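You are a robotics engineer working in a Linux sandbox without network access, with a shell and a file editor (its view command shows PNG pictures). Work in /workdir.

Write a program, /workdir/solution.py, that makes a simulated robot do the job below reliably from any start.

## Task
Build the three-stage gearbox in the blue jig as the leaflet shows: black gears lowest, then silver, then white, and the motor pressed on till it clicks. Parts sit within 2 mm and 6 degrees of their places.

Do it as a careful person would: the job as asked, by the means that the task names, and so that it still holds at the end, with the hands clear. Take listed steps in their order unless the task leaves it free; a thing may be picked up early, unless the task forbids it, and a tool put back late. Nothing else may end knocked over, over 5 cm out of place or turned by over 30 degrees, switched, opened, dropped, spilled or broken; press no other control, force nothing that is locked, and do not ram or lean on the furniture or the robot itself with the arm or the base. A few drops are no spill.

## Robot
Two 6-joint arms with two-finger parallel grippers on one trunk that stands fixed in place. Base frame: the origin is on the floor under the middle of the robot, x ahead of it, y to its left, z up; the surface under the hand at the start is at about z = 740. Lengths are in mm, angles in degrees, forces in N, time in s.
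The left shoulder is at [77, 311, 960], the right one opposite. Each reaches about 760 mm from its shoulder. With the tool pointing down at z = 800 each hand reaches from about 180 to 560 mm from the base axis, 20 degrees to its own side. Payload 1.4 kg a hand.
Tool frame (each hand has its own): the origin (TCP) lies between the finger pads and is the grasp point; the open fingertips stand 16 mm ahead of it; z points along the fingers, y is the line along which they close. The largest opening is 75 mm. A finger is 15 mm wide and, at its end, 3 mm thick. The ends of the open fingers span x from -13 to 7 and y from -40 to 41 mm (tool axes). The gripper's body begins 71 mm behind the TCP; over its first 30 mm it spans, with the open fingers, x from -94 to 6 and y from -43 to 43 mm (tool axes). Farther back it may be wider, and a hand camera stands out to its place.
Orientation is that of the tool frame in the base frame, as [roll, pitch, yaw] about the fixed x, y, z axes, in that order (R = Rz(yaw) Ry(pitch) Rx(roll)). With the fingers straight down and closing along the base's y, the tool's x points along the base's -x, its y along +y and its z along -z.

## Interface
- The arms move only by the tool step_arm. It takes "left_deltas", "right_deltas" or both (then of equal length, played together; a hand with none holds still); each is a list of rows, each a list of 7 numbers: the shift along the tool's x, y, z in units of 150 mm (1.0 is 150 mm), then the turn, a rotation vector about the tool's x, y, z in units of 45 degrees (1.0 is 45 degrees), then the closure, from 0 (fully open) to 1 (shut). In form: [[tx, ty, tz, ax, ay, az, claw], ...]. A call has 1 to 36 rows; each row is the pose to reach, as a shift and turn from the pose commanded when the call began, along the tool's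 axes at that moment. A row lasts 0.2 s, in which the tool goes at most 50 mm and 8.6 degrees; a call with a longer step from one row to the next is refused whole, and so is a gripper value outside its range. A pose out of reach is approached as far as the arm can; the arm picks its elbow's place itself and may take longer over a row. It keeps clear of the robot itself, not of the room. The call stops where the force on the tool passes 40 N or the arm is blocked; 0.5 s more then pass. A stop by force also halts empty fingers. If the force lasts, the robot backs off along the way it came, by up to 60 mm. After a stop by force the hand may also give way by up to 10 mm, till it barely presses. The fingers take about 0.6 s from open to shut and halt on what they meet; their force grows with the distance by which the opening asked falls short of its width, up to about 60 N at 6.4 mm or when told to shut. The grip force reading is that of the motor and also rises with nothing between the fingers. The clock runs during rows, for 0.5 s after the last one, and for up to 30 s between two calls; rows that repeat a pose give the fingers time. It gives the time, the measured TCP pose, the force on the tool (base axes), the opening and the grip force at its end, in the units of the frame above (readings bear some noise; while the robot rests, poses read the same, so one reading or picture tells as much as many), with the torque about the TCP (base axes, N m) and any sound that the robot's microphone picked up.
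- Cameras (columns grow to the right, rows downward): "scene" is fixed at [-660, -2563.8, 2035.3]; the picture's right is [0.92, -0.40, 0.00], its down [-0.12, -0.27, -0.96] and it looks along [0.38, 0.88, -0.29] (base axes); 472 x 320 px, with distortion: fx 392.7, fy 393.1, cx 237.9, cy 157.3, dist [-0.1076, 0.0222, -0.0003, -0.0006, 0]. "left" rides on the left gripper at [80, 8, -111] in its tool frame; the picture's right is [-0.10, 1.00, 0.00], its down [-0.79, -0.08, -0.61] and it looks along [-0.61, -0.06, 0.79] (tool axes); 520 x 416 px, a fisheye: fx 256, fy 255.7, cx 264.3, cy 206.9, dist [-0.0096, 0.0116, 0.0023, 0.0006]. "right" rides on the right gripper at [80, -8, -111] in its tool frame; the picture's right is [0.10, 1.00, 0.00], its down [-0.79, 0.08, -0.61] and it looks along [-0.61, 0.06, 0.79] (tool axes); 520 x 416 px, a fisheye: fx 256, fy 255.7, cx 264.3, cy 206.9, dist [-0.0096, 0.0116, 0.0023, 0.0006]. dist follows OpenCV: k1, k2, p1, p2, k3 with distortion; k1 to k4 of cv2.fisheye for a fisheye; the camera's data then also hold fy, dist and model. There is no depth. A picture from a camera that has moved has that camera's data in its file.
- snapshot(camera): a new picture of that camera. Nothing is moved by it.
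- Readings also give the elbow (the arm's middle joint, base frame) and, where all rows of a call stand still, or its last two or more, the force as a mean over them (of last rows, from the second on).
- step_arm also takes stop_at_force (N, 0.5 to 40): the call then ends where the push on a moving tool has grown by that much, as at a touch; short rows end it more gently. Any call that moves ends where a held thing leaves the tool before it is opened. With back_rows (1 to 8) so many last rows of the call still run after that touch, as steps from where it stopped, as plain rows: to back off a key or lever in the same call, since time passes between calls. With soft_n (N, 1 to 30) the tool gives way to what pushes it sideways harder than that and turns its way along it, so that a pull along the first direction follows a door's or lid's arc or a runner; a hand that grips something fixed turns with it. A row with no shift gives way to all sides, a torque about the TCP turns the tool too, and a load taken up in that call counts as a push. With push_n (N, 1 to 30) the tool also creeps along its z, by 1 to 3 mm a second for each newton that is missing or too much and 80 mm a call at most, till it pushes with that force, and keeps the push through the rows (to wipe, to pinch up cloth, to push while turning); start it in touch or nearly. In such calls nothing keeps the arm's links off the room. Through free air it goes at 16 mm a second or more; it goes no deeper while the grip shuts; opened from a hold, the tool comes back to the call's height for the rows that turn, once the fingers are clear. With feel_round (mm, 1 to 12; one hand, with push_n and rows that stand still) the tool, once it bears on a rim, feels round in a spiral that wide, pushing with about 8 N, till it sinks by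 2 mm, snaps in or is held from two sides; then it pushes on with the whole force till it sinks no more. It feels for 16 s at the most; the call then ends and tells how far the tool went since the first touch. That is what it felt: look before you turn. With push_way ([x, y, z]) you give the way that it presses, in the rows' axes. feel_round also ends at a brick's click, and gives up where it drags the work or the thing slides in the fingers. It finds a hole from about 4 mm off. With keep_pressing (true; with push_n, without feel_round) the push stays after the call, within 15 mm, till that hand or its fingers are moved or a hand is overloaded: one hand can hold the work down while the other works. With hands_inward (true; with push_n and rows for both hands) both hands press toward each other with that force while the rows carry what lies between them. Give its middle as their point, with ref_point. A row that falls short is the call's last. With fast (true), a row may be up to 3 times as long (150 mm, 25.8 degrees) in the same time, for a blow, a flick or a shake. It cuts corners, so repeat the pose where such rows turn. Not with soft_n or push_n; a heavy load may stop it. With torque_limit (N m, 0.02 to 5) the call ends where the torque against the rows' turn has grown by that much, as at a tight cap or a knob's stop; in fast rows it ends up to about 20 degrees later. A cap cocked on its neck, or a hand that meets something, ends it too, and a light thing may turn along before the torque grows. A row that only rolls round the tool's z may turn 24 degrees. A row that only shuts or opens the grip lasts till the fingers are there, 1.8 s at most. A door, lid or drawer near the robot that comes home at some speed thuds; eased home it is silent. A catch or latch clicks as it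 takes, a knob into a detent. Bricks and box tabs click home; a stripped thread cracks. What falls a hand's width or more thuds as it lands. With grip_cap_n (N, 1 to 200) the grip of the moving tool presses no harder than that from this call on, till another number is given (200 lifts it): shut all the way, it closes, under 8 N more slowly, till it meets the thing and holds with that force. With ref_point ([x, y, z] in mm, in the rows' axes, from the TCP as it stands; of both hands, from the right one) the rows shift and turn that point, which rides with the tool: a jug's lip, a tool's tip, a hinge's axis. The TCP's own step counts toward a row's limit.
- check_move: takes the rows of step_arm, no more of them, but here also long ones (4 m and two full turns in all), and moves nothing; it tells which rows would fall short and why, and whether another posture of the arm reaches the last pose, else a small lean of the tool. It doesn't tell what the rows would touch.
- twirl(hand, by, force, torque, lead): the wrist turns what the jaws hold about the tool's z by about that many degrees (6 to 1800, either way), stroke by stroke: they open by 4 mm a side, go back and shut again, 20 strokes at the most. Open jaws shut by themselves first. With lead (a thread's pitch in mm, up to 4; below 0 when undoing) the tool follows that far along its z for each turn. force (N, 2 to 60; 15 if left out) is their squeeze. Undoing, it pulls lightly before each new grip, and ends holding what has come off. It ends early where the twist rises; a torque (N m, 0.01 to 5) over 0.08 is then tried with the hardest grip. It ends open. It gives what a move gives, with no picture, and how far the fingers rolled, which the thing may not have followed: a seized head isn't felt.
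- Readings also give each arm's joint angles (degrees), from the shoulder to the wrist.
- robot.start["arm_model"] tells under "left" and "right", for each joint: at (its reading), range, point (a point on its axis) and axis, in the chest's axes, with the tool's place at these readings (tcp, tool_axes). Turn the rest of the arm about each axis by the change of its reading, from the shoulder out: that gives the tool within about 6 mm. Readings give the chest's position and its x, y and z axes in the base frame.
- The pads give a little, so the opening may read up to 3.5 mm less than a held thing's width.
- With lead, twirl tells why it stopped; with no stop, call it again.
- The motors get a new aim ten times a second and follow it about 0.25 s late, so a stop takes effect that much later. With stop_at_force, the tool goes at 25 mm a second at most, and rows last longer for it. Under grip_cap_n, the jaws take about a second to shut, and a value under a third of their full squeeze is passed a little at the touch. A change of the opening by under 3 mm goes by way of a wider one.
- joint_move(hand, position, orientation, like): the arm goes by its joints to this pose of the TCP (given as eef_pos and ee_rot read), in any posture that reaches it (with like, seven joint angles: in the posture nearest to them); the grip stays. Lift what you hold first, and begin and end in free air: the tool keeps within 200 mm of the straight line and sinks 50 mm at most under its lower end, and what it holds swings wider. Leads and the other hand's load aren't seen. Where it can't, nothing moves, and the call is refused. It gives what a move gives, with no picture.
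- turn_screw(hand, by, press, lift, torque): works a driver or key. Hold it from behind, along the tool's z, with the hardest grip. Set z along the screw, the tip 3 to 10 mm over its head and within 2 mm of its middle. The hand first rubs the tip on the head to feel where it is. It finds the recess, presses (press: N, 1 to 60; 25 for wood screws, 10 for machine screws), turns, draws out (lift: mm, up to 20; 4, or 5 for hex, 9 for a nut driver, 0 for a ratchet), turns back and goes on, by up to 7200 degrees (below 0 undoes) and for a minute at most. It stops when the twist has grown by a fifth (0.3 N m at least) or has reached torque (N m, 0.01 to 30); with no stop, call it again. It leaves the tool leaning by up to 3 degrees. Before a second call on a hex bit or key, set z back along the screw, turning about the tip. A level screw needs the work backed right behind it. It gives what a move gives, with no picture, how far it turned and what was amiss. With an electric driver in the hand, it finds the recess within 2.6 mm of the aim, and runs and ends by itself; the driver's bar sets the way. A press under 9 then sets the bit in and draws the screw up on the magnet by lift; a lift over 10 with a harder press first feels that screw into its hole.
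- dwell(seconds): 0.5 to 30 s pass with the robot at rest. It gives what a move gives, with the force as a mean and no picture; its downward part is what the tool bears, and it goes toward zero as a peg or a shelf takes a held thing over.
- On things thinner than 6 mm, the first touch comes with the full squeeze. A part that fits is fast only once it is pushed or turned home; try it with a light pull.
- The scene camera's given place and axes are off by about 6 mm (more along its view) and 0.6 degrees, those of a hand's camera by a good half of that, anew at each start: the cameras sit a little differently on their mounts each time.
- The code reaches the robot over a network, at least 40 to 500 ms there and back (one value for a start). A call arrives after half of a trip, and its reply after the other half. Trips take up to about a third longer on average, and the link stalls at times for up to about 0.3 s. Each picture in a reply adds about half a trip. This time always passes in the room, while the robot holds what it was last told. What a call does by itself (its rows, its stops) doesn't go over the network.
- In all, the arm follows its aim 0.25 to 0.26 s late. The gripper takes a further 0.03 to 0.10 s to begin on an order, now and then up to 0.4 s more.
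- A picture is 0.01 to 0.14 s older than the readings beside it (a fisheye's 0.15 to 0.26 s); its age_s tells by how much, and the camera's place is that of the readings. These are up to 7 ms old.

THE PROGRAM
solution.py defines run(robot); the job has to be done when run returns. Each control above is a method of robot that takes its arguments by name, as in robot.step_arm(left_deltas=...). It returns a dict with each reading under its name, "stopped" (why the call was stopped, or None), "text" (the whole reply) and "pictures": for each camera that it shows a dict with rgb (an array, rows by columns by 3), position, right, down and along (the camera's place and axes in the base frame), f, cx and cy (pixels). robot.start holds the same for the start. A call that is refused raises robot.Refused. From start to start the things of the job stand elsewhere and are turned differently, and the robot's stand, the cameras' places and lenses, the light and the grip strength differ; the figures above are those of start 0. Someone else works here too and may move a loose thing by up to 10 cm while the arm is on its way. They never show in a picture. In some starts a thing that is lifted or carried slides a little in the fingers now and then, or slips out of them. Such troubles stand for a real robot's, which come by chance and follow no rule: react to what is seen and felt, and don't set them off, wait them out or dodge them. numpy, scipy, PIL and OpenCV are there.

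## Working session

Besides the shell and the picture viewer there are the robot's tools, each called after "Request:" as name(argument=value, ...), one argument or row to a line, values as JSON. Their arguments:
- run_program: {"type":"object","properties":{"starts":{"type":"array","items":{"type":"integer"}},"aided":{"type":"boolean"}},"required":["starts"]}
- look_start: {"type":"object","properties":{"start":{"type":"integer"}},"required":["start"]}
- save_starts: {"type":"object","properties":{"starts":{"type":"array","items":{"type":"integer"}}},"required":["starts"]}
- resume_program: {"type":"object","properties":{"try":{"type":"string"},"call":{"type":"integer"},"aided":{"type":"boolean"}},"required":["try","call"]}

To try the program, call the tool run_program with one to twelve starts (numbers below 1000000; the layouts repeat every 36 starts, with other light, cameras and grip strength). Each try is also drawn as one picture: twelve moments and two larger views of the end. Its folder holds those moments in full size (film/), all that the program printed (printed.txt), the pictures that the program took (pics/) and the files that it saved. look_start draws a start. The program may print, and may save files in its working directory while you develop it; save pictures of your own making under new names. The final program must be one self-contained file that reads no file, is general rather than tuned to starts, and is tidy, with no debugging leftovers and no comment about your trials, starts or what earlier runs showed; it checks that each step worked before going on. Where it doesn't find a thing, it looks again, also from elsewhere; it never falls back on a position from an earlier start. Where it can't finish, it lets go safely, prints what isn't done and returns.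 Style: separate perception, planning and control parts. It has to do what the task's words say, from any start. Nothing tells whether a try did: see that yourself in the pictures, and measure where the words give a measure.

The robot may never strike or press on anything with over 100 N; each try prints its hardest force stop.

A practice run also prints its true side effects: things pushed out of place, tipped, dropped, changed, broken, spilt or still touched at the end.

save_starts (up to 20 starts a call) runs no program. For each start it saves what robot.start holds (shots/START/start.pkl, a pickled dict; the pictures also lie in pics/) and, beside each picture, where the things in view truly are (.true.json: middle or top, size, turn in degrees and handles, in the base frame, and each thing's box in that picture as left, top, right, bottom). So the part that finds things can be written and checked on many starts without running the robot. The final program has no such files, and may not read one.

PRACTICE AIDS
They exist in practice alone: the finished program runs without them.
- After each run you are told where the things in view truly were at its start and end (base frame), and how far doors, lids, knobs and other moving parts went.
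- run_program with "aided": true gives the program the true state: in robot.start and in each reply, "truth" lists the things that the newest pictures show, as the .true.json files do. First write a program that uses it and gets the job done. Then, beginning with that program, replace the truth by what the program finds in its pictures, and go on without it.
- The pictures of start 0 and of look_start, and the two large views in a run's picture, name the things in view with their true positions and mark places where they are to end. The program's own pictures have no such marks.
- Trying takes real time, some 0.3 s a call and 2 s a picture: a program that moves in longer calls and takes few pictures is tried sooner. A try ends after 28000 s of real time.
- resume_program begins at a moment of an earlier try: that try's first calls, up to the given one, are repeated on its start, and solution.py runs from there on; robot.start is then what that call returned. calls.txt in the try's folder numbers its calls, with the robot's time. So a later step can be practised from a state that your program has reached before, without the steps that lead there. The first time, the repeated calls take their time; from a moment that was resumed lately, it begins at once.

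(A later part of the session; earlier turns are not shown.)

Request:
run_program(
  starts=[0,2,5,9,10,11,13,14,16,17,18,22],
  aided=true,
)

```text
start 0: the program ran to its end; ended at 688 s after 464 calls; force stops 0; side effects: none; picture: runs/026_start0/film.png
truly, at the start (base frame, mm): gear cover middle [681.0, 350.0, 759.0], turned 10.0 degrees; ball bearing middle [493.0, -419.0, 744.0], turned 112.0 degrees; output spindle middle [394.0, 206.0, 776.0], turned 76.0 degrees; black planet gear middle [488.0, 138.0, 751.0], turned 33.0 degrees; black planet gear middle [643.0, -184.0, 745.0], turned -140.0 degrees; black planet gear middle [518.0, -230.0, 749.0], turned -10.0 degrees; black ring gear middle [332.0, -68.0, 752.0], turned 169.0 degrees; planet carrier middle [469.0, 322.0, 758.0], turned 57.0 degrees; silver planet gear middle [627.0, -2.0, 745.0], turned 75.0 degrees; silver planet gear middle [314.0, -152.0, 745.0], turned -64.0 degrees; silver planet gear middle [394.0, -184.0, 745.0], turned 106.0 degrees; silver ring gear middle [349.0, -376.0, 750.0], turned -75.0 degrees; planet carrier middle [569.0, 277.0, 758.0], turned -47.0 degrees; white planet gear middle [460.0, 93.0, 745.0], turned -136.0 degrees; white planet gear middle [519.0, -353.0, 745.0], turned -23.0 degrees; white planet gear middle [342.0, -220.0, 745.0], turned 42.0 degrees
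truly, at the end (base frame, mm): gear cover middle [475.0, 0.0, 782.0], turned -90.0 degrees; ball bearing middle [493.0, -419.0, 744.0], turned 112.0 degrees; output spindle middle [394.0, 206.0, 776.0], turned 76.0 degrees; black planet gear middle [488.0, 138.0, 751.0], turned 33.0 degrees; black planet gear middle [643.0, -184.0, 745.0], turned -140.0 degrees; black planet gear middle [518.0, -230.0, 749.0], turned -10.0 degrees; black ring gear middle [332.0, -68.0, 752.0], turned 169.0 degrees; planet carrier middle [469.0, 322.0, 758.0], turned 57.0 degrees; silver planet gear middle [627.0, -2.0, 745.0], turned 75.0 degrees; silver planet gear middle [314.0, -152.0, 745.0], turned -64.0 degrees; silver planet gear middle [394.0, -184.0, 745.0], turned 106.0 degrees; silver ring gear middle [349.0, -376.0, 750.0], turned -75.0 degrees; planet carrier middle [569.0, 277.0, 758.0], turned -47.0 degrees; white planet gear middle [460.0, 93.0, 745.0], turned -136.0 degrees; white planet gear middle [519.0, -353.0, 745.0], turned -23.0 degrees; white planet gear middle [342.0, -220.0, 745.0], turned 42.0 degrees
The cover is tried again: it has not gone home.
The cover is tried again: it has not gone home.
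The cover is tried again: it has not gone home.
The cover is tried again: it has not gone home.
The cover is tried again: it has not gone home.
The cover is tried again: it has not gone home.
The cover is tried again: it has not gone home.
The cover is tried again: it has not gone home.
The cover is tried again: it has not gone home.
The cover is tried again: it has not gone home.
Not finished: the cover could not be fitted. Still to fit: cover, bearing, spindle, black planet 1, black planet 2, black planet 3, black ring, carrier for the silver stage, silver planet 1, silver planet 2, silver planet 3, silver ring, carrier for the white stage, white planet 1, white planet 2, white planet 3, white ring, motor
calls 464 pics 82 real 1108 cpu 33

start 2: the program ran to its end; ended at 2069 s after 1264 calls; force stops 0; side effects: none; picture: runs/026_start2/film.png
truly, at the start (base frame, mm): gear cover middle [482.0, 138.0, 765.0], turned -62.0 degrees; ball bearing middle [478.0, -451.0, 744.0], turned -31.0 degrees; output spindle middle [576.0, -126.0, 770.0], turned -139.0 degrees; black planet gear middle [568.0, -55.0, 745.0], turned -127.0 degrees; black planet gear middle [662.0, -532.0, 745.0], turned -28.0 degrees; black planet gear middle [661.0, -305.0, 745.0], turned -30.0 degrees; black ring gear middle [307.0, -173.0, 752.0], turned 10.0 degrees; planet carrier middle [324.0, -3.0, 752.0], turned -31.0 degrees; silver planet gear middle [655.0, -482.0, 745.0], turned -86.0 degrees; silver planet gear middle [516.0, -593.0, 745.0], turned -112.0 degrees; silver planet gear middle [524.0, -549.0, 745.0], turned 11.0 degrees; silver ring gear middle [388.0, -479.0, 750.0], turned -47.0 degrees; planet carrier middle [308.0, 111.0, 752.0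], turned -50.0 degrees; white planet gear middle [319.0, -349.0, 745.0], turned -159.0 degrees; white planet gear middle [390.0, -23.0, 745.0], turned -154.0 degrees; white planet gear middle [423.0, -194.0, 745.0], turned 32.0 degrees
truly, at the end (base frame, mm): gear cover middle [475.0, -100.0, 781.0], turned -91.0 degrees; black ring gear middle [475.0, -100.0, 808.0], turned 89.0 degrees; planet carrier middle [475.0, -100.0, 832.0], turned -93.0 degrees; silver ring gear middle [475.0, -100.0, 824.0], turned 89.0 degrees; white planet gear middle [467.0, -113.0, 839.0], turned -177.0 degrees; white planet gear middle [468.0, -86.0, 839.0], turned -178.0 degrees; white ring gear middle [385.0, -364.0, 750.0], turned -121.0 degrees; geared motor middle [385.0, -364.0, 785.0], turned 59.0 degrees
The cover is tried again: it has not gone home.
The cover is tried again: it has not gone home.
The black planet 2 is tried again: it is not under the hand.
The white planet 3 is tried again: it has not gone home.
The motor is tried again: a move fell short.
The motor is tried again: a move fell short.
The motor is tried again: it does not go in.
The motor is tried again: it does not go in.
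The motor is tried again: it does not click.
The motor is tried again: it does not click.
The motor is tried again: it does not go in.
The motor is tried again: it does not go in.
The motor is tried again: it does not click.
The motor is tried again: it does not click.
Not finished: the motor could not be fitted. Still to fit: motor
calls 1264 pics 194 real 4952 cpu 104

start 5: the program ran to its end; ended at 2023 s after 1070 calls; force stops 0; side effects: none; picture: runs/026_start5/film.png
truly, at the start (base frame, mm): gear cover middle [615.0, 67.0, 765.0], turned -109.0 degrees; ball bearing middle [593.0, -476.0, 744.0], turned 33.0 degrees; output spindle middle [356.0, 219.0, 770.0], turned -62.0 degrees; black planet gear middle [462.0, -360.0, 745.0], turned 109.0 degrees; black planet gear middle [451.0, -180.0, 745.0], turned -169.0 degrees; black planet gear middle [420.0, -224.0, 745.0], turned -96.0 degrees; black ring gear middle [359.0, -243.0, 752.0], turned -81.0 degrees; planet carrier middle [609.0, -88.0, 752.0], turned -165.0 degrees; silver planet gear middle [348.0, -89.0, 745.0], turned -125.0 degrees; silver planet gear middle [428.0, -12.0, 745.0], turned -157.0 degrees; silver ring gear middle [478.0, -589.0, 750.0], turned -153.0 degrees; planet carrier middle [413.0, 344.0, 752.0], turned 38.0 degrees; white planet gear middle [768.0, -391.0, 745.0], turned 16.0 degrees; white planet gear middle [485.0, -14.0, 745.0], turned 51.0 degrees; white ring gear middle [488.0, -432.0, 750.0], turned 4.0 degrees; geared motor middle [669.0, 193.0, 778.0], turned 67.0 degrees
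truly, at the end (base frame, mm): planet carrier middle [659.0, -116.0, 752.0], turned -165.0 degrees; white planet gear middle [560.0, -261.0, 749.0], turned -122.0 degrees; white planet gear middle [768.0, -391.0, 745.0], turned 16.0 degrees; white planet gear middle [485.0, -14.0, 745.0], turned 51.0 degrees; white ring gear middle [488.0, -432.0, 750.0], turned 4.0 degrees; geared motor middle [669.0, 193.0, 778.0], turned 67.0 degrees
The cover is tried again: it has not gone home.
The cover is tried again: it has not gone home.
The silver planet 3 is tried again: the fingers have met something.
The silver planet 3 is tried again: the fingers have met something.
The silver ring is tried again: it has not gone home.
The silver ring is tried again: it has not gone home.
The silver ring is tried again: stopped in row 2 (right hand): the held thing left the tool; the commanded pose is now the measured one.
The silver ring is tried again: it is not to be found.
The silver ring is tried again: no grasp reaches the silver ring.
The silver ring is tried again: the fingers did not close on it.
The silver ring is tried again: no grasp reaches the silver ring.
The silver ring is tried again: no grasp reaches the silver ring.
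The silver ring is tried again: it is not to be found.
The silver ring is tried again: it is not to be found.
Not finished: the silver ring could not be fitted. Still to fit: silver ring, carrier for the white stage, white planet 1, white planet 2, white planet 3, white ring, motor
calls 1070 pics 221 real 2932 cpu 120

start 9: the program ran to its end; ended at 682 s after 462 calls; force stops 0; side effects: none; picture: runs/026_start9/film.png
truly, at the start (base frame, mm): gear cover middle [315.0, 226.0, 759.0], turned 55.0 degrees; ball bearing middle [537.0, -434.0, 744.0], turned 60.0 degrees; output spindle middle [339.0, 37.0, 770.0], turned -29.0 degrees; black planet gear middle [471.0, -280.0, 749.0], turned 128.0 degrees; black planet gear middle [488.0, -386.0, 745.0], turned 115.0 degrees; black planet gear middle [635.0, -358.0, 745.0], turned 129.0 degrees; black ring gear middle [329.0, -496.0, 752.0], turned 24.0 degrees; planet carrier middle [564.0, 26.0, 752.0], turned 162.0 degrees; silver planet gear middle [427.0, -483.0, 745.0], turned -160.0 degrees; silver planet gear middle [587.0, -299.0, 749.0], turned -110.0 degrees; silver planet gear middle [317.0, -202.0, 745.0], turned -83.0 degrees; silver ring gear middle [472.0, -561.0, 750.0], turned -16.0 degrees; planet carrier middle [297.0, 117.0, 752.0], turned -61.0 degrees; white planet gear middle [561.0, -386.0, 745.0], turned 69.0 degrees; white planet gear middle [615.0, -88.0, 745.0], turned 60.0 degrees; white ring gear middle [357.0, -357.0, 750.0], turned 87.0 degrees
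truly, at the end (base frame, mm): gear cover middle [475.0, -50.0, 782.0], turned 90.0 degrees; ball bearing middle [537.0, -434.0, 744.0], turned 60.0 degrees; output spindle middle [339.0, 37.0, 770.0], turned -29.0 degrees; black planet gear middle [471.0, -280.0, 749.0], turned 128.0 degrees; black planet gear middle [488.0, -386.0, 745.0], turned 115.0 degrees; black planet gear middle [635.0, -358.0, 745.0], turned 129.0 degrees; black ring gear middle [329.0, -496.0, 752.0], turned 24.0 degrees; planet carrier middle [564.0, 26.0, 752.0], turned 162.0 degrees; silver planet gear middle [427.0, -483.0, 745.0], turned -160.0 degrees; silver planet gear middle [587.0, -299.0, 749.0], turned -110.0 degrees; silver planet gear middle [317.0, -202.0, 745.0], turned -83.0 degrees; silver ring gear middle [472.0, -561.0, 750.0], turned -16.0 degrees; planet carrier middle [297.0, 117.0, 752.0], turned -61.0 degrees; white planet gear middle [561.0, -386.0, 745.0], turned 69.0 degrees; white planet gear middle [538.0, -82.0, 745.0], turned 150.0 degrees; white ring gear middle [357.0, -357.0, 750.0], turned 87.0 degrees
The cover is tried again: it has not gone home.
The cover is tried again: it has not gone home.
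The cover is tried again: it has not gone home.
The cover is tried again: it has not gone home.
The cover is tried again: it has not gone home.
The cover is tried again: it has not gone home.
The cover is tried again: it has not gone home.
The cover is tried again: it has not gone home.
The cover is tried again: it has not gone home.
The cover is tried again: it has not gone home.
Not finished: the cover could not be fitted. Still to fit: cover, bearing, spindle, black planet 1, black planet 2, black planet 3, black ring, carrier for the silver stage, silver planet 1, silver planet 2, silver planet 3, silver ring, carrier for the white stage, white planet 1, white planet 2, white planet 3, white ring, motor
calls 462 pics 83 real 1115 cpu 32

start 10: the program ran to its end; ended at 1942 s after 1040 calls; force stops 0; side effects: none; picture: runs/026_start10/film.png
truly, at the start (base frame, mm): gear cover middle [285.0, 369.0, 759.0], turned 41.0 degrees; ball bearing middle [298.0, -358.0, 744.0], turned -80.0 degrees; output spindle middle [400.0, 263.0, 776.0], turned 25.0 degrees; black planet gear middle [264.0, 0.0, 745.0], turned -24.0 degrees; black planet gear middle [285.0, -146.0, 745.0], turned -149.0 degrees; black planet gear middle [538.0, -24.0, 745.0], turned -175.0 degrees; black ring gear middle [275.0, -210.0, 752.0], turned 13.0 degrees; planet carrier middle [315.0, 240.0, 753.0], turned -155.0 degrees; silver planet gear middle [493.0, -300.0, 749.0], turned 14.0 degrees; silver planet gear middle [381.0, -148.0, 745.0], turned -152.0 degrees; silver planet gear middle [358.0, 164.0, 751.0], turned 7.0 degrees; silver ring gear middle [410.0, -415.0, 750.0], turned 117.0 degrees; planet carrier middle [288.0, 112.0, 752.0],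 turned 126.0 degrees; white planet gear middle [378.0, -314.0, 745.0], turned -155.0 degrees; white planet gear middle [520.0, 19.0, 745.0], turned 134.0 degrees; white planet gear middle [443.0, -100.0, 745.0], turned -41.0 degrees
truly, at the end (base frame, mm): gear cover middle [425.0, 0.0, 781.0], turned -90.0 degrees; black ring gear middle [424.0, -1.0, 808.0], turned 90.0 degrees; silver ring gear middle [424.0, -1.0, 824.0], turned -90.0 degrees; white ring gear middle [424.0, -2.0, 839.0], turned 90.0 degrees; geared motor middle [424.0, -2.0, 874.0], turned -91.0 degrees
The cover is tried again: it has not gone home.
The cover is tried again: it has not gone home.
The cover is tried again: it has not gone home.
The cover is tried again: it has not gone home.
The cover is tried again: it has not gone home.
The cover is tried again: it has not gone home.
The cover is tried again: it has not gone home.
The gearbox is built.
calls 1040 pics 177 real 3048 cpu 83

start 11: the program ran to its end; ended at 1641 s after 997 calls; force stops 0; side effects: none; picture: runs/026_start11/film.png
truly, at the start (base frame, mm): gear cover middle [601.0, 332.0, 759.0], turned 34.0 degrees; ball bearing middle [606.0, -463.0, 744.0], turned 22.0 degrees; output spindle middle [466.0, 70.0, 776.0], turned 121.0 degrees; black planet gear middle [621.0, -299.0, 745.0], turned -49.0 degrees; black planet gear middle [458.0, -582.0, 745.0], turned 92.0 degrees; black planet gear middle [540.0, -556.0, 745.0], turned -37.0 degrees; black ring gear middle [291.0, -255.0, 752.0], turned 146.0 degrees; planet carrier middle [302.0, -31.0, 752.0], turned 94.0 degrees; silver planet gear middle [446.0, -396.0, 749.0], turned -97.0 degrees; silver planet gear middle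 [376.0, -251.0, 745.0], turned -86.0 degrees; silver planet gear middle [303.0, -170.0, 745.0], turned 26.0 degrees; silver ring gear middle [358.0, -528.0, 750.0], turned -60.0 degrees; planet carrier middle [560.0, -18.0, 752.0], turned 138.0 degrees; white planet gear middle [581.0, -278.0, 745.0], turned 59.0 degrees; white planet gear middle [559.0, -477.0, 745.0], turned 56.0 degrees; white planet gear middle [475.0, -482.0, 745.0], turned 158.0 degrees
truly, at the end (base frame, mm): black ring gear middle [291.0, -255.0, 752.0], turned 146.0 degrees; silver planet gear middle [446.0, -396.0, 749.0], turned -97.0 degrees; silver planet gear middle [376.0, -251.0, 745.0], turned -86.0 degrees; silver ring gear middle [358.0, -528.0, 750.0], turned -60.0 degrees; white planet gear middle [581.0, -278.0, 745.0], turned 59.0 degrees; white planet gear middle [559.0, -477.0, 745.0], turned 56.0 degrees; white planet gear middle [475.0, -482.0, 745.0], turned 158.0 degrees; white ring gear middle [325.0, -398.0, 750.0], turned 6.0 degrees; geared motor middle [544.0, -146.0, 778.0], turned 128.0 degrees; gear tray middle [474.0, -322.0, 746.0], turned -84.0 degrees
The black planet 1 is tried again: it is not seen in the hand.
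The black planet 1 is tried again: it is not seen in the hand.
The black planet 2 is tried again: it is not to be found.
The black planet 3 is tried again: it has not gone home.
The black planet 3 is tried again: it is not to be found.
The black planet 3 is tried again: it is not to be found.
The black planet 3 is tried again: it is not to be found.
The black planet 3 is tried again: it is not to be found.
The black planet 3 is tried again: it is not to be found.
The black planet 3 is tried again: it is not to be found.
The black planet 3 is tried again: it is not to be found.
The black planet 3 is tried again: it is not to be found.
The black planet 3 is tried again: it is not to be found.
Not finished: the black planet 3 could not be fitted. Still to fit: black planet 3, black ring, carrier for the silver stage, silver planet 1, silver planet 2, silver planet 3, silver ring, carrier for the white stage, white planet 1, white planet 2, white planet 3, white ring, motor
calls 997 pics 269 real 2366 cpu 118

start 13: the program ran to its end; ended at 701 s after 428 calls; force stops 0; side effects: none; picture: runs/026_start13/film.png
truly, at the start (base frame, mm): gear cover middle [471.0, 131.0, 759.0], turned -50.0 degrees; ball bearing middle [245.0, -85.0, 744.0], turned 6.0 degrees; output spindle middle [289.0, -16.0, 770.0], turned -141.0 degrees; black planet gear middle [502.0, -239.0, 749.0], turned 79.0 degrees; black planet gear middle [358.0, -227.0, 745.0], turned 121.0 degrees; black planet gear middle [497.0, -382.0, 745.0], turned -148.0 degrees; black ring gear middle [350.0, -157.0, 752.0], turned -81.0 degrees; planet carrier middle [448.0, 280.0, 758.0], turned -21.0 degrees; silver planet gear middle [601.0, -120.0, 745.0], turned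 -18.0 degrees; silver planet gear middle [375.0, -43.0, 745.0], turned 69.0 degrees; silver planet gear middle [470.0, -139.0, 749.0], turned -173.0 degrees; silver ring gear middle [392.0, -436.0, 750.0], turned -88.0 degrees; planet carrier middle [576.0, 138.0, 752.0], turned -49.0 degrees; white planet gear middle [650.0, -212.0, 745.0], turned -128.0 degrees; white planet gear middle [475.0, -297.0, 745.0], turned 156.0 degrees; white planet gear middle [525.0, 55.0, 745.0], turned -72.0 degrees
truly, at the end (base frame, mm): gear cover middle [425.0, 50.0, 782.0], turned -90.0 degrees; output spindle middle [289.0, -16.0, 770.0], turned -141.0 degrees; black planet gear middle [502.0, -239.0, 749.0], turned 79.0 degrees; black planet gear middle [358.0, -227.0, 745.0], turned 121.0 degrees; black planet gear middle [497.0, -382.0, 745.0], turned -148.0 degrees; black ring gear middle [350.0, -157.0, 752.0], turned -81.0 degrees; planet carrier middle [448.0, 280.0, 758.0], turned -21.0 degrees; silver planet gear middle [601.0, -120.0, 745.0], turned -18.0 degrees; silver planet gear middle [375.0, -43.0, 745.0], turned 69.0 degrees; silver planet gear middle [470.0, -139.0, 749.0], turned -173.0 degrees; silver ring gear middle [392.0, -436.0, 750.0], turned -88.0 degrees; planet carrier middle [576.0, 138.0, 752.0], turned -49.0 degrees; white planet gear middle [650.0, -212.0, 745.0], turned -128.0 degrees; white planet gear middle [475.0, -297.0, 745.0], turned 156.0 degrees; white planet gear middle [525.0, 55.0, 745.0], turned -72.0 degrees; white ring gear middle [276.0, -318.0, 750.0], turned 165.0 degrees
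The cover is tried again: it has not gone home.
The cover is tried again: it has not gone home.
The cover is tried again: it has not gone home.
The cover is tried again: it has not gone home.
The cover is tried again: it has not gone home.
The cover is tried again: it has not gone home.
The cover is tried again: it has not gone home.
The cover is tried again: it has not gone home.
The cover is tried again: it has not gone home.
The cover is tried again: it has not gone home.
Not finished: the cover could not be fitted. Still to fit: cover, bearing, spindle, black planet 1, black planet 2, black planet 3, black ring, carrier for the silver stage, silver planet 1, silver planet 2, silver planet 3, silver ring, carrier for the white stage, white planet 1, white planet 2, white planet 3, white ring, motor
calls 428 pics 83 real 1135 cpu 34

start 14: the program ran to its end; ended at 730 s after 445 calls; force stops 0; side effects: none; picture: runs/026_start14/film.png
truly, at the start (base frame, mm): gear cover middle [391.0, -92.0, 759.0], turned 180.0 degrees; ball bearing middle [455.0, -546.0, 744.0], turned -111.0 degrees; output spindle middle [310.0, 154.0, 770.0], turned -158.0 degrees; black planet gear middle [592.0, -184.0, 745.0], turned -171.0 degrees; black planet gear middle [648.0, -420.0, 745.0], turned 30.0 degrees; black planet gear middle [529.0, -591.0, 745.0], turned -5.0 degrees; black ring gear middle [337.0, 5.0, 752.0], turned 80.0 degrees; planet carrier middle [292.0, -149.0, 752.0], turned -147.0 degrees; silver planet gear middle [624.0, -198.0, 745.0], turned -98.0 degrees; silver planet gear middle [557.0, -70.0, 745.0], turned 16.0 degrees; silver planet gear middle [681.0, -596.0, 745.0], turned 117.0 degrees; silver ring gear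 middle [312.0, -521.0, 750.0], turned -88.0 degrees; planet carrier middle [476.0, -38.0, 752.0], turned -70.0 degrees; white planet gear middle [435.0, -246.0, 745.0], turned -21.0 degrees; white planet gear middle [541.0, -235.0, 745.0], turned 7.0 degrees; white planet gear middle [389.0, -326.0, 749.0], turned 1.0 degrees
truly, at the end (base frame, mm): gear cover middle [475.0, -150.0, 782.0], turned 90.0 degrees; ball bearing middle [455.0, -546.0, 744.0], turned -111.0 degrees; output spindle middle [310.0, 154.0, 770.0], turned -158.0 degrees; black planet gear middle [592.0, -184.0, 745.0], turned -171.0 degrees; black planet gear middle [648.0, -420.0, 745.0], turned 30.0 degrees; black planet gear middle [529.0, -591.0, 745.0], turned -5.0 degrees; black ring gear middle [337.0, 5.0, 752.0], turned 80.0 degrees; planet carrier middle [292.0, -149.0, 752.0], turned -147.0 degrees; silver planet gear middle [624.0, -198.0, 745.0], turned -98.0 degrees; silver planet gear middle [557.0, -70.0, 745.0], turned 16.0 degrees; silver planet gear middle [681.0, -596.0, 745.0], turned 117.0 degrees; silver ring gear middle [312.0, -521.0, 750.0], turned -88.0 degrees; planet carrier middle [476.0, -38.0, 752.0], turned -70.0 degrees; white planet gear middle [435.0, -246.0, 745.0], turned -21.0 degrees; white planet gear middle [541.0, -235.0, 745.0], turned 7.0 degrees; white planet gear middle [389.0, -326.0, 749.0], turned 1.0 degrees
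The cover is tried again: it has not gone home.
The cover is tried again: it has not gone home.
The cover is tried again: it has not gone home.
The cover is tried again: it has not gone home.
The cover is tried again: it has not gone home.
The cover is tried again: it has not gone home.
The cover is tried again: it has not gone home.
The cover is tried again: it has not gone home.
The cover is tried again: it has not gone home.
The cover is tried again: it has not gone home.
Not finished: the cover could not be fitted. Still to fit: cover, bearing, spindle, black planet 1, black planet 2, black planet 3, black ring, carrier for the silver stage, silver planet 1, silver planet 2, silver planet 3, silver ring, carrier for the white stage, white planet 1, white planet 2, white planet 3, white ring, motor
calls 445 pics 82 real 1114 cpu 32

start 16: the program ran to its end; ended at 1228 s after 795 calls; force stops 0; side effects: none; picture: runs/026_start16/film.png
truly, at the start (base frame, mm): gear cover middle [581.0, 450.0, 763.0], turned -46.0 degrees; ball bearing middle [428.0, -310.0, 744.0], turned -33.0 degrees; output spindle middle [299.0, 122.0, 770.0], turned 166.0 degrees; black planet gear middle [377.0, 18.0, 745.0], turned 121.0 degrees; black planet gear middle [534.0, -294.0, 745.0], turned 179.0 degrees; black planet gear middle [375.0, -160.0, 745.0], turned 45.0 degrees; black ring gear middle [603.0, 108.0, 752.0], turned 83.0 degrees; planet carrier middle [298.0, -29.0, 752.0], turned -138.0 degrees; silver planet gear middle [362.0, -213.0, 745.0], turned -30.0 degrees; silver planet gear middle [391.0, -73.0, 745.0], turned -66.0 degrees; silver planet gear middle [397.0, -123.0, 745.0], turned -120.0 degrees; silver ring gear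 middle [346.0, -462.0, 750.0], turned 19.0 degrees; planet carrier middle [487.0, 380.0, 758.0], turned -167.0 degrees; white planet gear middle [409.0, -259.0, 745.0], turned -111.0 degrees; white planet gear middle [500.0, 140.0, 745.0], turned 115.0 degrees; white planet gear middle [317.0, -89.0, 745.0], turned -21.0 degrees
truly, at the end (base frame, mm): gear cover middle [475.0, 50.0, 781.0], turned -90.0 degrees; output spindle middle [475.0, 50.0, 783.0], turned 148.0 degrees; black planet gear middle [468.0, 65.0, 809.0], turned 141.0 degrees; black planet gear middle [491.0, 50.0, 809.0], turned 73.0 degrees; black ring gear middle [603.0, 108.0, 752.0], turned 83.0 degrees; planet carrier middle [298.0, -29.0, 752.0], turned -138.0 degrees; silver planet gear middle [362.0, -213.0, 745.0], turned -30.0 degrees; silver planet gear middle [391.0, -73.0, 745.0], turned -66.0 degrees; silver ring gear middle [346.0, -462.0, 750.0], turned 19.0 degrees; planet carrier middle [487.0, 380.0, 758.0], turned -167.0 degrees; white planet gear middle [409.0, -259.0, 745.0], turned -111.0 degrees; white planet gear middle [500.0, 140.0, 745.0], turned 115.0 degrees; white planet gear middle [317.0, -89.0, 745.0], turned -21.0 degrees; white ring gear middle [688.0, -335.0, 750.0], turned 99.0 degrees; geared motor middle [315.0, 247.0, 778.0], turned -179.0 degrees
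The black planet 2 is tried again: it is not seen in the hand.
The black planet 2 is tried again: it is not seen in the hand.
The black planet 2 is tried again: it is not seen in the hand.
The black planet 2 is tried again: it is not seen in the hand.
The black planet 2 is tried again: it has not gone home.
The black planet 2 is tried again: it does not go in.
The black planet 2 is tried again: it does not go in.
The black planet 2 is tried again: it does not go in.
The black planet 2 is tried again: it does not go in.
The black planet 2 is tried again: it does not go in.
Not finished: the black planet 2 could not be fitted. Still to fit: black planet 2, black planet 3, black ring, carrier for the silver stage, silver planet 1, silver planet 2, silver planet 3, silver ring, carrier for the white stage, white planet 1, white planet 2, white planet 3, white ring, motor
calls 795 pics 110 real 2221 cpu 48

start 17: the program ran to its end; ended at 1929 s after 1155 calls; force stops 0; side effects: none; picture: runs/026_start17/film.png
truly, at the start (base frame, mm): gear cover middle [605.0, 273.0, 762.0], turned 108.0 degrees; ball bearing middle [292.0, -322.0, 744.0], turned -118.0 degrees; output spindle middle [669.0, 320.0, 770.0], turned -165.0 degrees; black planet gear middle [556.0, -372.0, 745.0], turned -155.0 degrees; black planet gear middle [291.0, -45.0, 745.0], turned -139.0 degrees; black planet gear middle [690.0, -266.0, 745.0], turned -83.0 degrees; black ring gear middle [338.0, 37.0, 752.0], turned 149.0 degrees; planet carrier middle [465.0, 427.0, 758.0], turned -34.0 degrees; silver planet gear middle [347.0, 137.0, 745.0], turned 126.0 degrees; silver planet gear middle [488.0, -80.0, 749.0], turned 84.0 degrees; silver planet gear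 middle [475.0, -380.0, 745.0], turned -32.0 degrees; silver ring gear middle [369.0, -163.0, 750.0], turned -68.0 degrees; planet carrier middle [363.0, 433.0, 752.0], turned 7.0 degrees; white planet gear middle [418.0, 23.0, 745.0], turned 142.0 degrees; white planet gear middle [600.0, -29.0, 745.0], turned 100.0 degrees; white planet gear middle [552.0, -135.0, 749.0], turned -136.0 degrees
truly, at the end (base frame, mm): gear cover middle [475.0, 50.0, 781.0], turned 90.0 degrees; output spindle middle [475.0, 50.0, 783.0], turned 152.0 degrees; black planet gear middle [467.0, 64.0, 809.0], turned -112.0 degrees; black planet gear middle [491.0, 51.0, 809.0], turned -127.0 degrees; black planet gear middle [467.0, 36.0, 809.0], turned -42.0 degrees; black ring gear middle [338.0, 37.0, 752.0], turned 149.0 degrees; planet carrier middle [465.0, 427.0, 758.0], turned -34.0 degrees; silver planet gear middle [347.0, 137.0, 745.0], turned 126.0 degrees; silver planet gear middle [475.0, -380.0, 745.0], turned -32.0 degrees; silver ring gear middle [369.0, -163.0, 750.0], turned -68.0 degrees; planet carrier middle [363.0, 433.0, 752.0], turned 7.0 degrees; white planet gear middle [418.0, 23.0, 745.0], turned 142.0 degrees; white ring gear middle [364.0, -421.0, 750.0], turned 158.0 degrees; geared motor middle [576.0, 143.0, 778.0], turned 10.0 degrees
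The cover is tried again: it has not gone home.
The cover is tried again: it has not gone home.
The cover is tried again: it has not gone home.
The cover is tried again: it has not gone home.
The cover is tried again: it has not gone home.
The cover is tried again: it has not gone home.
The cover is tried again: it has not gone home.
The spindle is tried again: it has not gone home.
The black planet 1 is tried again: it has not gone home.
The black planet 3 is tried again: it has not gone home.
The black planet 3 is tried again: it is not to be found.
The black planet 3 is tried again: it is not to be found.
The black planet 3 is tried again: it is not to be found.
The black planet 3 is tried again: it is not to be found.
The black planet 3 is tried again: it is not to be found.
The black planet 3 is tried again: it is not to be found.
The black planet 3 is tried again: it is not to be found.
The black planet 3 is tried again: it is not to be found.
The black planet 3 is tried again: it is not to be found.
Not finished: the black planet 3 could not be fitted. Still to fit: black planet 3, black ring, carrier for the silver stage, silver planet 1, silver planet 2, silver planet 3, silver ring, carrier for the white stage, white planet 1, white planet 2, white planet 3, white ring, motor
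calls 1155 pics 269 real 2759 cpu 108

start 18: the program ran to its end; ended at 1937 s after 1002 calls; force stops 0; side effects: none; picture: runs/026_start18/film.png
truly, at the start (base frame, mm): gear cover middle [631.0, -118.0, 759.0], turned -132.0 degrees; ball bearing middle [524.0, -521.0, 744.0], turned 6.0 degrees; output spindle middle [733.0, 158.0, 770.0], turned 177.0 degrees; black planet gear middle [732.0, -419.0, 745.0], turned -106.0 degrees; black planet gear middle [360.0, -185.0, 745.0], turned 167.0 degrees; black planet gear middle [437.0, -447.0, 745.0], turned -85.0 degrees; black ring gear middle [416.0, -20.0, 752.0], turned -67.0 degrees; planet carrier middle [593.0, -8.0, 752.0], turned -56.0 degrees; silver planet gear middle [373.0, -241.0, 745.0], turned 5.0 degrees; silver planet gear middle [488.0, -449.0, 745.0], turned -178.0 degrees; silver planet gear middle [556.0, -188.0, 745.0], turned -27.0 degrees; silver ring gear middle [631.0, -554.0, 750.0], turned 172.0 degrees; planet carrier middle [461.0, 134.0, 758.0], turned 0.0 degrees; white planet gear middle [418.0, -594.0, 745.0], turned 42.0 degrees; white planet gear middle [474.0, -354.0, 745.0], turned 60.0 degrees; white planet gear middle [436.0, -199.0, 745.0], turned -104.0 degrees
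truly, at the end (base frame, mm): gear cover middle [525.0, -100.0, 781.0], turned -90.0 degrees; black ring gear middle [525.0, -100.0, 808.0], turned -90.0 degrees; planet carrier middle [526.0, -101.0, 832.0], turned -89.0 degrees; silver ring gear middle [524.0, -100.0, 824.0], turned -90.0 degrees; white planet gear middle [542.0, -100.0, 839.0], turned -103.0 degrees; white ring gear middle [524.0, -100.0, 840.0], turned 90.0 degrees; geared motor middle [623.0, 246.0, 784.0], turned -88.0 degrees
The black planet 3 is tried again: it has not gone home.
The carrier for the white stage is tried again: stopped in row 1 (right hand): the held thing left the tool; the commanded pose is now the measured one.
The motor is tried again: it is not under the hand.
The motor is tried again: it is not under the hand.
The motor is tried again: it is not under the hand.
The motor is tried again: it is not under the hand.
The motor is tried again: it is not under the hand.
The motor is tried again: it is not under the hand.
The motor is tried again: it is not under the hand.
The motor is tried again: it is not under the hand.
The motor is tried again: it is not under the hand.
The motor is tried again: it is not under the hand.
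Not finished: the motor could not be fitted. Still to fit: motor
calls 1002 pics 204 real 2885 cpu 188

start 22: the program ran to its end; ended at 674 s after 437 calls; force stops 0; side effects: none; picture: runs/026_start22/film.png
truly, at the start (base frame, mm): gear cover middle [336.0, 60.0, 759.0], turned -67.0 degrees; ball bearing middle [559.0, -366.0, 744.0], turned -118.0 degrees; output spindle middle [484.0, 271.0, 776.0], turned -154.0 degrees; black planet gear middle [495.0, 152.0, 745.0], turned 73.0 degrees; black planet gear middle [419.0, -25.0, 745.0], turned -59.0 degrees; black planet gear middle [501.0, -325.0, 745.0], turned -141.0 degrees; black ring gear middle [385.0, -99.0, 752.0], turned -88.0 degrees; planet carrier middle [598.0, 51.0, 752.0], turned -156.0 degrees; silver planet gear middle [384.0, -22.0, 745.0], turned 82.0 degrees; silver planet gear middle [354.0, -207.0, 745.0], turned 35.0 degrees; silver planet gear middle [311.0, -228.0, 745.0], turned 175.0 degrees; silver ring gear middle [386.0, -348.0, 750.0], turned 56.0 degrees; planet carrier middle [365.0, 325.0, 753.0], turned -67.0 degrees; white planet gear middle [545.0, -17.0, 745.0], turned 149.0 degrees; white planet gear middle [413.0, -221.0, 745.0], turned -19.0 degrees; white planet gear middle [613.0, -306.0, 745.0], turned 87.0 degrees
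truly, at the end (base frame, mm): gear cover middle [475.0, 50.0, 781.0], turned -90.0 degrees; ball bearing middle [559.0, -366.0, 744.0], turned -118.0 degrees; output spindle middle [484.0, 271.0, 776.0], turned -154.0 degrees; black planet gear middle [495.0, 152.0, 745.0], turned 73.0 degrees; black planet gear middle [419.0, -25.0, 745.0], turned -59.0 degrees; black planet gear middle [501.0, -325.0, 745.0], turned -141.0 degrees; black ring gear middle [385.0, -99.0, 752.0], turned -88.0 degrees; planet carrier middle [598.0, 51.0, 752.0], turned -156.0 degrees; silver planet gear middle [384.0, -22.0, 745.0], turned 82.0 degrees; silver planet gear middle [354.0, -207.0, 745.0], turned 35.0 degrees; silver planet gear middle [311.0, -228.0, 745.0], turned 175.0 degrees; silver ring gear middle [386.0, -348.0, 750.0], turned 56.0 degrees; planet carrier middle [365.0, 325.0, 753.0], turned -67.0 degrees; white planet gear middle [545.0, -17.0, 745.0], turned 149.0 degrees; white planet gear middle [413.0, -221.0, 745.0], turned -19.0 degrees; white planet gear middle [613.0, -306.0, 745.0], turned 87.0 degrees
The cover is tried again: it has not gone home.
The cover is tried again: it has not gone home.
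The cover is tried again: it has not gone home.
The cover is tried again: it has not gone home.
The cover is tried again: it has not gone home.
The cover is tried again: it has not gone home.
The cover is tried again: it has not gone home.
The cover is tried again: it has not gone home.
The cover is tried again: it has not gone home.
The cover is tried again: it has not gone home.
Not finished: the cover could not be fitted. Still to fit: cover, bearing, spindle, black planet 1, black planet 2, black planet 3, black ring, carrier for the silver stage, silver planet 1, silver planet 2, silver planet 3, silver ring, carrier for the white stage, white planet 1, white planet 2, white planet 3, white ring, motor
calls 437 pics 83 real 1079 cpu 34
```

```bash
cd /workdir; grep -E "SEAT|grip 66|press|dip .* \[" runs/026_start0/trace.txt | head -16 | cut -c1-190; echo; for s in 2 5 9 10 11 13 14 16 17 18 22; do grep "SEAT cover" runs/026_start$s/trace.txt | head -3 | cut -c1-170; done
```

```text
  94     dip 10.7 -> 10.5 [ 1.55 -0.64 -9.13 -0.63 -0.36  0.49] lack 0.23
 101     dip 9.9 -> 1.2 [-0.17  0.93 -9.2  -0.36 -0.1  -0.  ] lack 0.23
 103     press 5 [ 1.94 -0.59 -1.05 -0.78 -0.82 -0.04] False
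 104     grip 66.0 -> 66.0 0N [473.14   4.89 807.22]
 107    SEAT cover 0.82/15 [-0.58  1.6  -0.29 -0.04 -0.4  -0.89] [475.8  -1.  762. ] yaw 90.2 tilt 0.0 TRUE ge [475.0, -1.0] z762 yaw -90 tilt 0
 110    SEAT cover 0.72/92 [ 1.7  -0.88 -0.96 -1.27 -5.84  0.7 ] [475.8  -1.1 762. ] yaw 90.2 tilt 0.0 TRUE ge [475.0, -1.0] z762 yaw -90 tilt 0
 111     grip 66.0 -> 66.0 0N [481.31  10.02 842.84]
 129     dip 8.2 -> 8.5 [ 1.82 -0.54 -8.58 -0.5  -0.44  0.02] lack 0.31
 136     dip 7.9 -> 7.1 [ 1.72 -0.8  -1.24 -0.71 -0.63  0.52] lack 0.31
 137     grip 66.0 -> 65.8 0N [472.05   1.69 807.43]
 140    SEAT cover 0.63/16 [-0.67 -0.11 -0.99 -0.24  1.58 -0.25] [475.9  -0.7 762.1] yaw 90.2 tilt 0.0 TRUE ge [475.0, 0.0] z762 yaw -90 tilt 0
 144    SEAT cover 0.73/70 [ 0.21  0.09 -0.02 -0.67 -4.54 -0.2 ] [475.9  -0.7 762.1] yaw 90.2 tilt 0.0 TRUE ge [475.0, 0.0] z762 yaw -90 tilt 0
 145     grip 66.0 -> 65.8 0N [479.68   9.92 837.82]
 169     dip 10.9 -> 11.7 [ 1.61 -1.68 -8.13 -0.9  -0.21  0.02] lack 0.35
 176     dip 6.5 -> 5.6 [ 1.72 -0.64 -1.4  -0.68 -0.44  0.29] lack 0.35
 177     grip 66.0 -> 65.6 0N [472.23   1.82 809.05]

 108    SEAT cover 0.86/12 [-1.21  1.02 -0.13 -0.16 -0.46 -0.46] [475.3 -98.9 762. ] yaw 89.8 tilt 0.0 TRUE ge [475.0, -100.0] z762 yaw -90 tilt 0
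 139    SEAT cover 0.77/16 [ 0.13 -0.21 -0.73  0.31 -1.56 -0.98] [475.1 -98.2 762. ] yaw 89.9 tilt 0.0 TRUE ge [475.0, -100.0] z762 yaw -90 tilt 0
 142    SEAT cover 0.78/38 [-0.23 -0.22  0.86 -1.5  -2.97 -0.18] [475.  -98.2 762. ] yaw 89.9 tilt 0.0 TRUE ge [475.0, -100.0] z762 yaw -90 tilt 0
 118    SEAT cover 0.70/22 [-1.56  0.98 -0.39 -0.54  0.94 -0.92] [ 524.  -101.9  762.1] yaw 89.5 tilt 0.0 TRUE ge [525.0, -100.0] z762 yaw -90 tilt 0
 156    SEAT cover 0.82/13 [-0.5  -0.87 -0.08 -0.34 -1.2   0.16] [ 523.8 -101.4  762.1] yaw 89.5 tilt 0.0 TRUE ge [525.0, -100.0] z762 yaw -89 tilt 0
 159    SEAT cover 0.74/28 [-0.87  0.29  0.83 -0.7  -2.11  0.18] [ 523.8 -101.3  762.1] yaw 89.6 tilt 0.0 TRUE ge [525.0, -100.0] z762 yaw -89 tilt 0
 115    SEAT cover 0.89/21 [-1.04 -2.64  0.62 -0.19 -0.26  0.65] [476.2 -51.2 762.1] yaw 89.0 tilt 0.0 TRUE ge [475.0, -50.0] z762 yaw 90 tilt 0
 118    SEAT cover 0.78/48 [ 0.73 -0.08 -0.05 -0.11 -4.31  0.06] [476.3 -51.1 762.1] yaw 89.0 tilt 0.0 TRUE ge [475.0, -50.0] z762 yaw 90 tilt 0
 150    SEAT cover 0.70/82 [-0.11 -0.77  1.15  1.96 -4.1  -0.69] [476.1 -51.6 762.1] yaw 89.0 tilt 0.0 TRUE ge [475.0, -50.0] z762 yaw 90 tilt 0
 102    SEAT cover 0.64/31 [-0.03  2.73  2.13 -0.49 -1.4   0.06] [425.6  -1.2 762. ] yaw 90.0 tilt 0.0 TRUE ge [425.0, 0.0] z762 yaw -90 tilt 0
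 105    SEAT cover 0.76/41 [ 1.05  0.21 -0.59 -0.55 -4.2  -0.19] [425.6  -1.3 762. ] yaw 90.0 tilt 0.0 TRUE ge [425.0, 0.0] z762 yaw -90 tilt 0
 143    SEAT cover 0.68/84 [ 1.01 -0.31 -0.03 -3.23 -4.28  0.3 ] [425.8  -1.4 762. ] yaw 90.0 tilt 0.0 TRUE ge [425.0, 0.0] z762 yaw -90 tilt 0
 112    SEAT cover 0.76/10 [-0.51 -0.08 -1.26 -0.06  0.84  0.12] [ 425.5 -101.9  762.1] yaw 90.2 tilt 0.0 TRUE ge [425.0, -100.0] z762 yaw -90 tilt 0
 122    SEAT cover 0.67/22 [ 0.65 -0.1  -0.67 -1.45 -2.25 -0.07] [425.   47.7 762.1] yaw 89.9 tilt 0.0 TRUE ge [425.0, 50.0] z762 yaw -90 tilt 0
 125    SEAT cover 0.72/38 [ 0.91  0.08 -0.15  0.76 -3.76  0.67] [425.   47.7 762. ] yaw 89.9 tilt 0.0 TRUE ge [425.0, 50.0] z762 yaw -90 tilt 0
 156    SEAT cover 0.78/20 [-0.85  1.22 -0.03  0.28 -0.98  1.39] [425.1  47.6 762. ] yaw 89.8 tilt 0.0 TRUE ge [425.0, 50.0] z762 yaw -90 tilt 0
 101    SEAT cover 0.71/19 [-0.68  0.47  0.47 -1.45 -1.12  0.39] [ 475.3 -149.1  762.1] yaw 90.2 tilt 0.0 TRUE ge [475.0, -150.0] z762 yaw 89 tilt 0
 104    SEAT cover 0.77/48 [ 0.36 -0.15  0.66 -1.85 -3.43  1.45] [ 475.3 -149.1  762.1] yaw 90.2 tilt 0.0 TRUE ge [475.0, -150.0] z762 yaw 89 tilt 0
 137    SEAT cover 0.68/14 [-0.14 -0.86 -0.14  0.23 -1.26 -0.89] [ 475.3 -149.   762.1] yaw 90.2 tilt 0.0 TRUE ge [475.0, -150.0] z762 yaw 90 tilt 0
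 109    SEAT cover 0.76/12 [-0.08  0.19 -1.06 -0.57 -0.85 -0.05] [475.9  49.4 762. ] yaw 90.0 tilt 0.0 TRUE ge [475.0, 50.0] z762 yaw -91 tilt 0
 138    SEAT cover 0.70/13 [-0.11  0.7  -0.86  0.19 -0.64 -0.98] [476.5  49.3 762. ] yaw 89.9 tilt 0.0 TRUE ge [475.0, 50.0] z762 yaw 90 tilt 0
 170    SEAT cover 0.71/20 [ 0.24  0.56 -1.13 -0.21 -1.08 -1.66] [476.3  49.4 762. ] yaw 89.9 tilt 0.0 TRUE ge [475.0, 50.0] z762 yaw 90 tilt 0
 173    SEAT cover 0.69/60 [ 1.28  0.14 -0.91  0.85 -4.3  -2.28] [476.3  49.4 762. ] yaw 89.9 tilt 0.0 TRUE ge [475.0, 50.0] z762 yaw 90 tilt 0
 113    SEAT cover 0.74/14 [-1.14 -0.67 -0.18  0.43  1.21 -0.03] [ 525.3 -100.3  762.1] yaw 89.8 tilt 0.0 TRUE ge [525.0, -100.0] z762 yaw -90 tilt 0
 116    SEAT cover 0.75/25 [-0.62 -0.46  0.17 -1.13 -1.52 -2.2 ] [ 525.1 -100.1  762.1] yaw 89.8 tilt 0.0 TRUE ge [525.0, -100.0] z762 yaw -90 tilt 0
 113    SEAT cover 0.67/19 [-0.    0.24 -1.52  0.35  1.47 -0.29] [477.   49.6 762.1] yaw 90.0 tilt 0.0 TRUE ge [475.0, 50.0] z762 yaw -90 tilt 0
 116    SEAT cover 0.69/77 [ 2.59  0.31 -2.02  0.68 -5.99 -1.13] [476.9  49.7 762.1] yaw 90.1 tilt 0.0 TRUE ge [475.0, 50.0] z762 yaw -90 tilt 0
 147    SEAT cover 0.60/131 [ 0.89 -0.14 -0.74 -3.57 -4.64  0.74] [477.2  49.6 762.1] yaw 90.1 tilt 0.0 TRUE ge [475.0, 50.0] z762 yaw -90 tilt 0
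```

```bash
cd /workdir; for k in bearing spindle planet "black ring" carrier "silver ring" "white ring" motor; do echo "== $k"; for s in 2 5 10 11 16 17 18; do echo -n "$s: "; grep "SEAT $k" runs/026_start$s/trace.txt | sed -E "s/^ *([0-9]+) +SEAT $k ([^ ]+) .*/\1:\2/" | tr '\n' ' '; echo -n " | "; done; echo; done; cat dev/v1.py
```

```text
== bearing
2: 208:0.75/13 211:0.75/7  | 5: 224:0.81/13 227:0.75/4  | 10: 417:0.68/9  | 11: 156:0.70/18 159:0.59/10  | 16: 146:0.75/15 149:0.70/7  | 17: 426:0.82/18 430:0.74/11  | 18: 161:0.82/13 164:0.70/7  | 
== spindle
2: 242:0.68/8  | 5: 262:0.68/5  | 10: 448:0.55/8  | 11: 183:0.61/10  | 16: 176:0.65/11  | 17: 470:0.58/12 504:0.54/4  | 18: 217:0.58/7  | 
== planet
2: 275:0.69/5 315:0.67/11 346:0.75/3 441:0.68/5 473:0.74/10 502:0.77/6 587:0.78/18 591:0.70/16 623:0.81/29 626:0.74/16 629:0.65/5 661:0.66/17 664:0.75/35 667:0.66/48 715:0.71/9  | 5: 293:0.65/8 322:0.65/10 357:0.64/14 361:0.48/34 364:0.68/9 518:0.70/3 584:0.72/6 678:0.79/9  | 10: 480:0.65/10 518:0.56/8 591:0.58/14 594:0.54/22 689:0.64/5 724:0.70/8 756:0.55/5 854:0.79/8 891:0.72/21 894:0.76/18 938:0.67/16 941:0.75/17  | 11: 282:0.63/11 397:0.57/29 400:0.50/18 403:0.51/4 443:0.36/inf 446:0.35/inf 449:0.53/14  | 16: 204:0.66/5 314:0.46/51 318:0.47/51 321:0.40/inf  | 17: 536:0.66/20 539:0.57/20 542:0.47/24 572:0.57/14 575:0.56/18 611:0.55/6 645:0.53/20 649:0.42/inf 652:0.52/9  | 18: 241:0.77/10 296:0.63/6 325:0.61/17 328:0.47/40 331:0.59/21 365:0.52/5 447:0.77/2 476:0.78/4 498:0.79/8 644:0.70/16 647:0.80/14 690:0.81/14 693:0.81/27 697:0.77/14 730:0.77/15 733:0.74/8  | 
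== black ring
2: 374:0.70/7  | 5: 397:0.73/3  | 10: 626:0.74/3  | 11:  | 16:  | 17:  | 18: 391:0.69/1  | 
== carrier
2: 407:0.81/2 562:0.67/3  | 5: 449:0.81/2  | 10: 661:0.79/1 822:0.66/16 825:0.60/46 829:0.79/6  | 11:  | 16:  | 17:  | 18: 421:0.73/4 615:0.66/16 618:0.64/5  | 
== silver ring
2: 529:0.80/20 532:0.81/28 535:0.71/9  | 5: 712:0.84/42 715:0.86/48 718:0.80/32 754:0.81/28 757:0.84/36 760:0.74/13  | 10: 788:0.75/16 791:0.70/12  | 11:  | 16:  | 17:  | 18: 529:0.80/3  | 
== white ring
2: 746:0.82/34 749:0.86/12 752:0.78/8  | 5:  | 10: 975:0.79/12 978:0.82/9  | 11:  | 16:  | 17:  | 18: 764:0.80/15 767:0.86/15  | 
== motor
2:  | 5:  | 10: 1039:0.76/20  | 11:  | 16:  | 17:  | 18:  | 
from lib import *
# v1.py run:call[,call] ... -> crops of those pictures
ims=[]; half=int(os.environ.get('H',90)); sc=float(os.environ.get('S',2))
for a in sys.argv[1:]:
    run,calls=a.split(':'); P={p.call+1:p for p in shots(run)}
    for c in calls.split(','):
        p=P[int(c)]; ims.append(crop(p,sc,half,not os.environ.get('NO')))
cv2.imwrite('/workdir/view/a.png',grid(ims,int(os.environ.get('C',4))))
```

```bash
cd /workdir; python3 dev/v1.py 026_start0:106,109,139,143 026_start22:112,115,146 026_start9:114,117 2>&1 | tail -3
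```

```text
    p=P[int(c)]; ims.append(crop(p,sc,half,not os.environ.get('NO')))
      ~^^^^^^^^
KeyError: 106
```

```bash
cd /workdir; python3 dev/v1.py 026_start0:107,110,140,144 026_start22:113,116,147 026_start9:115 2>&1 | tail -3
```

```text
(no output)
```

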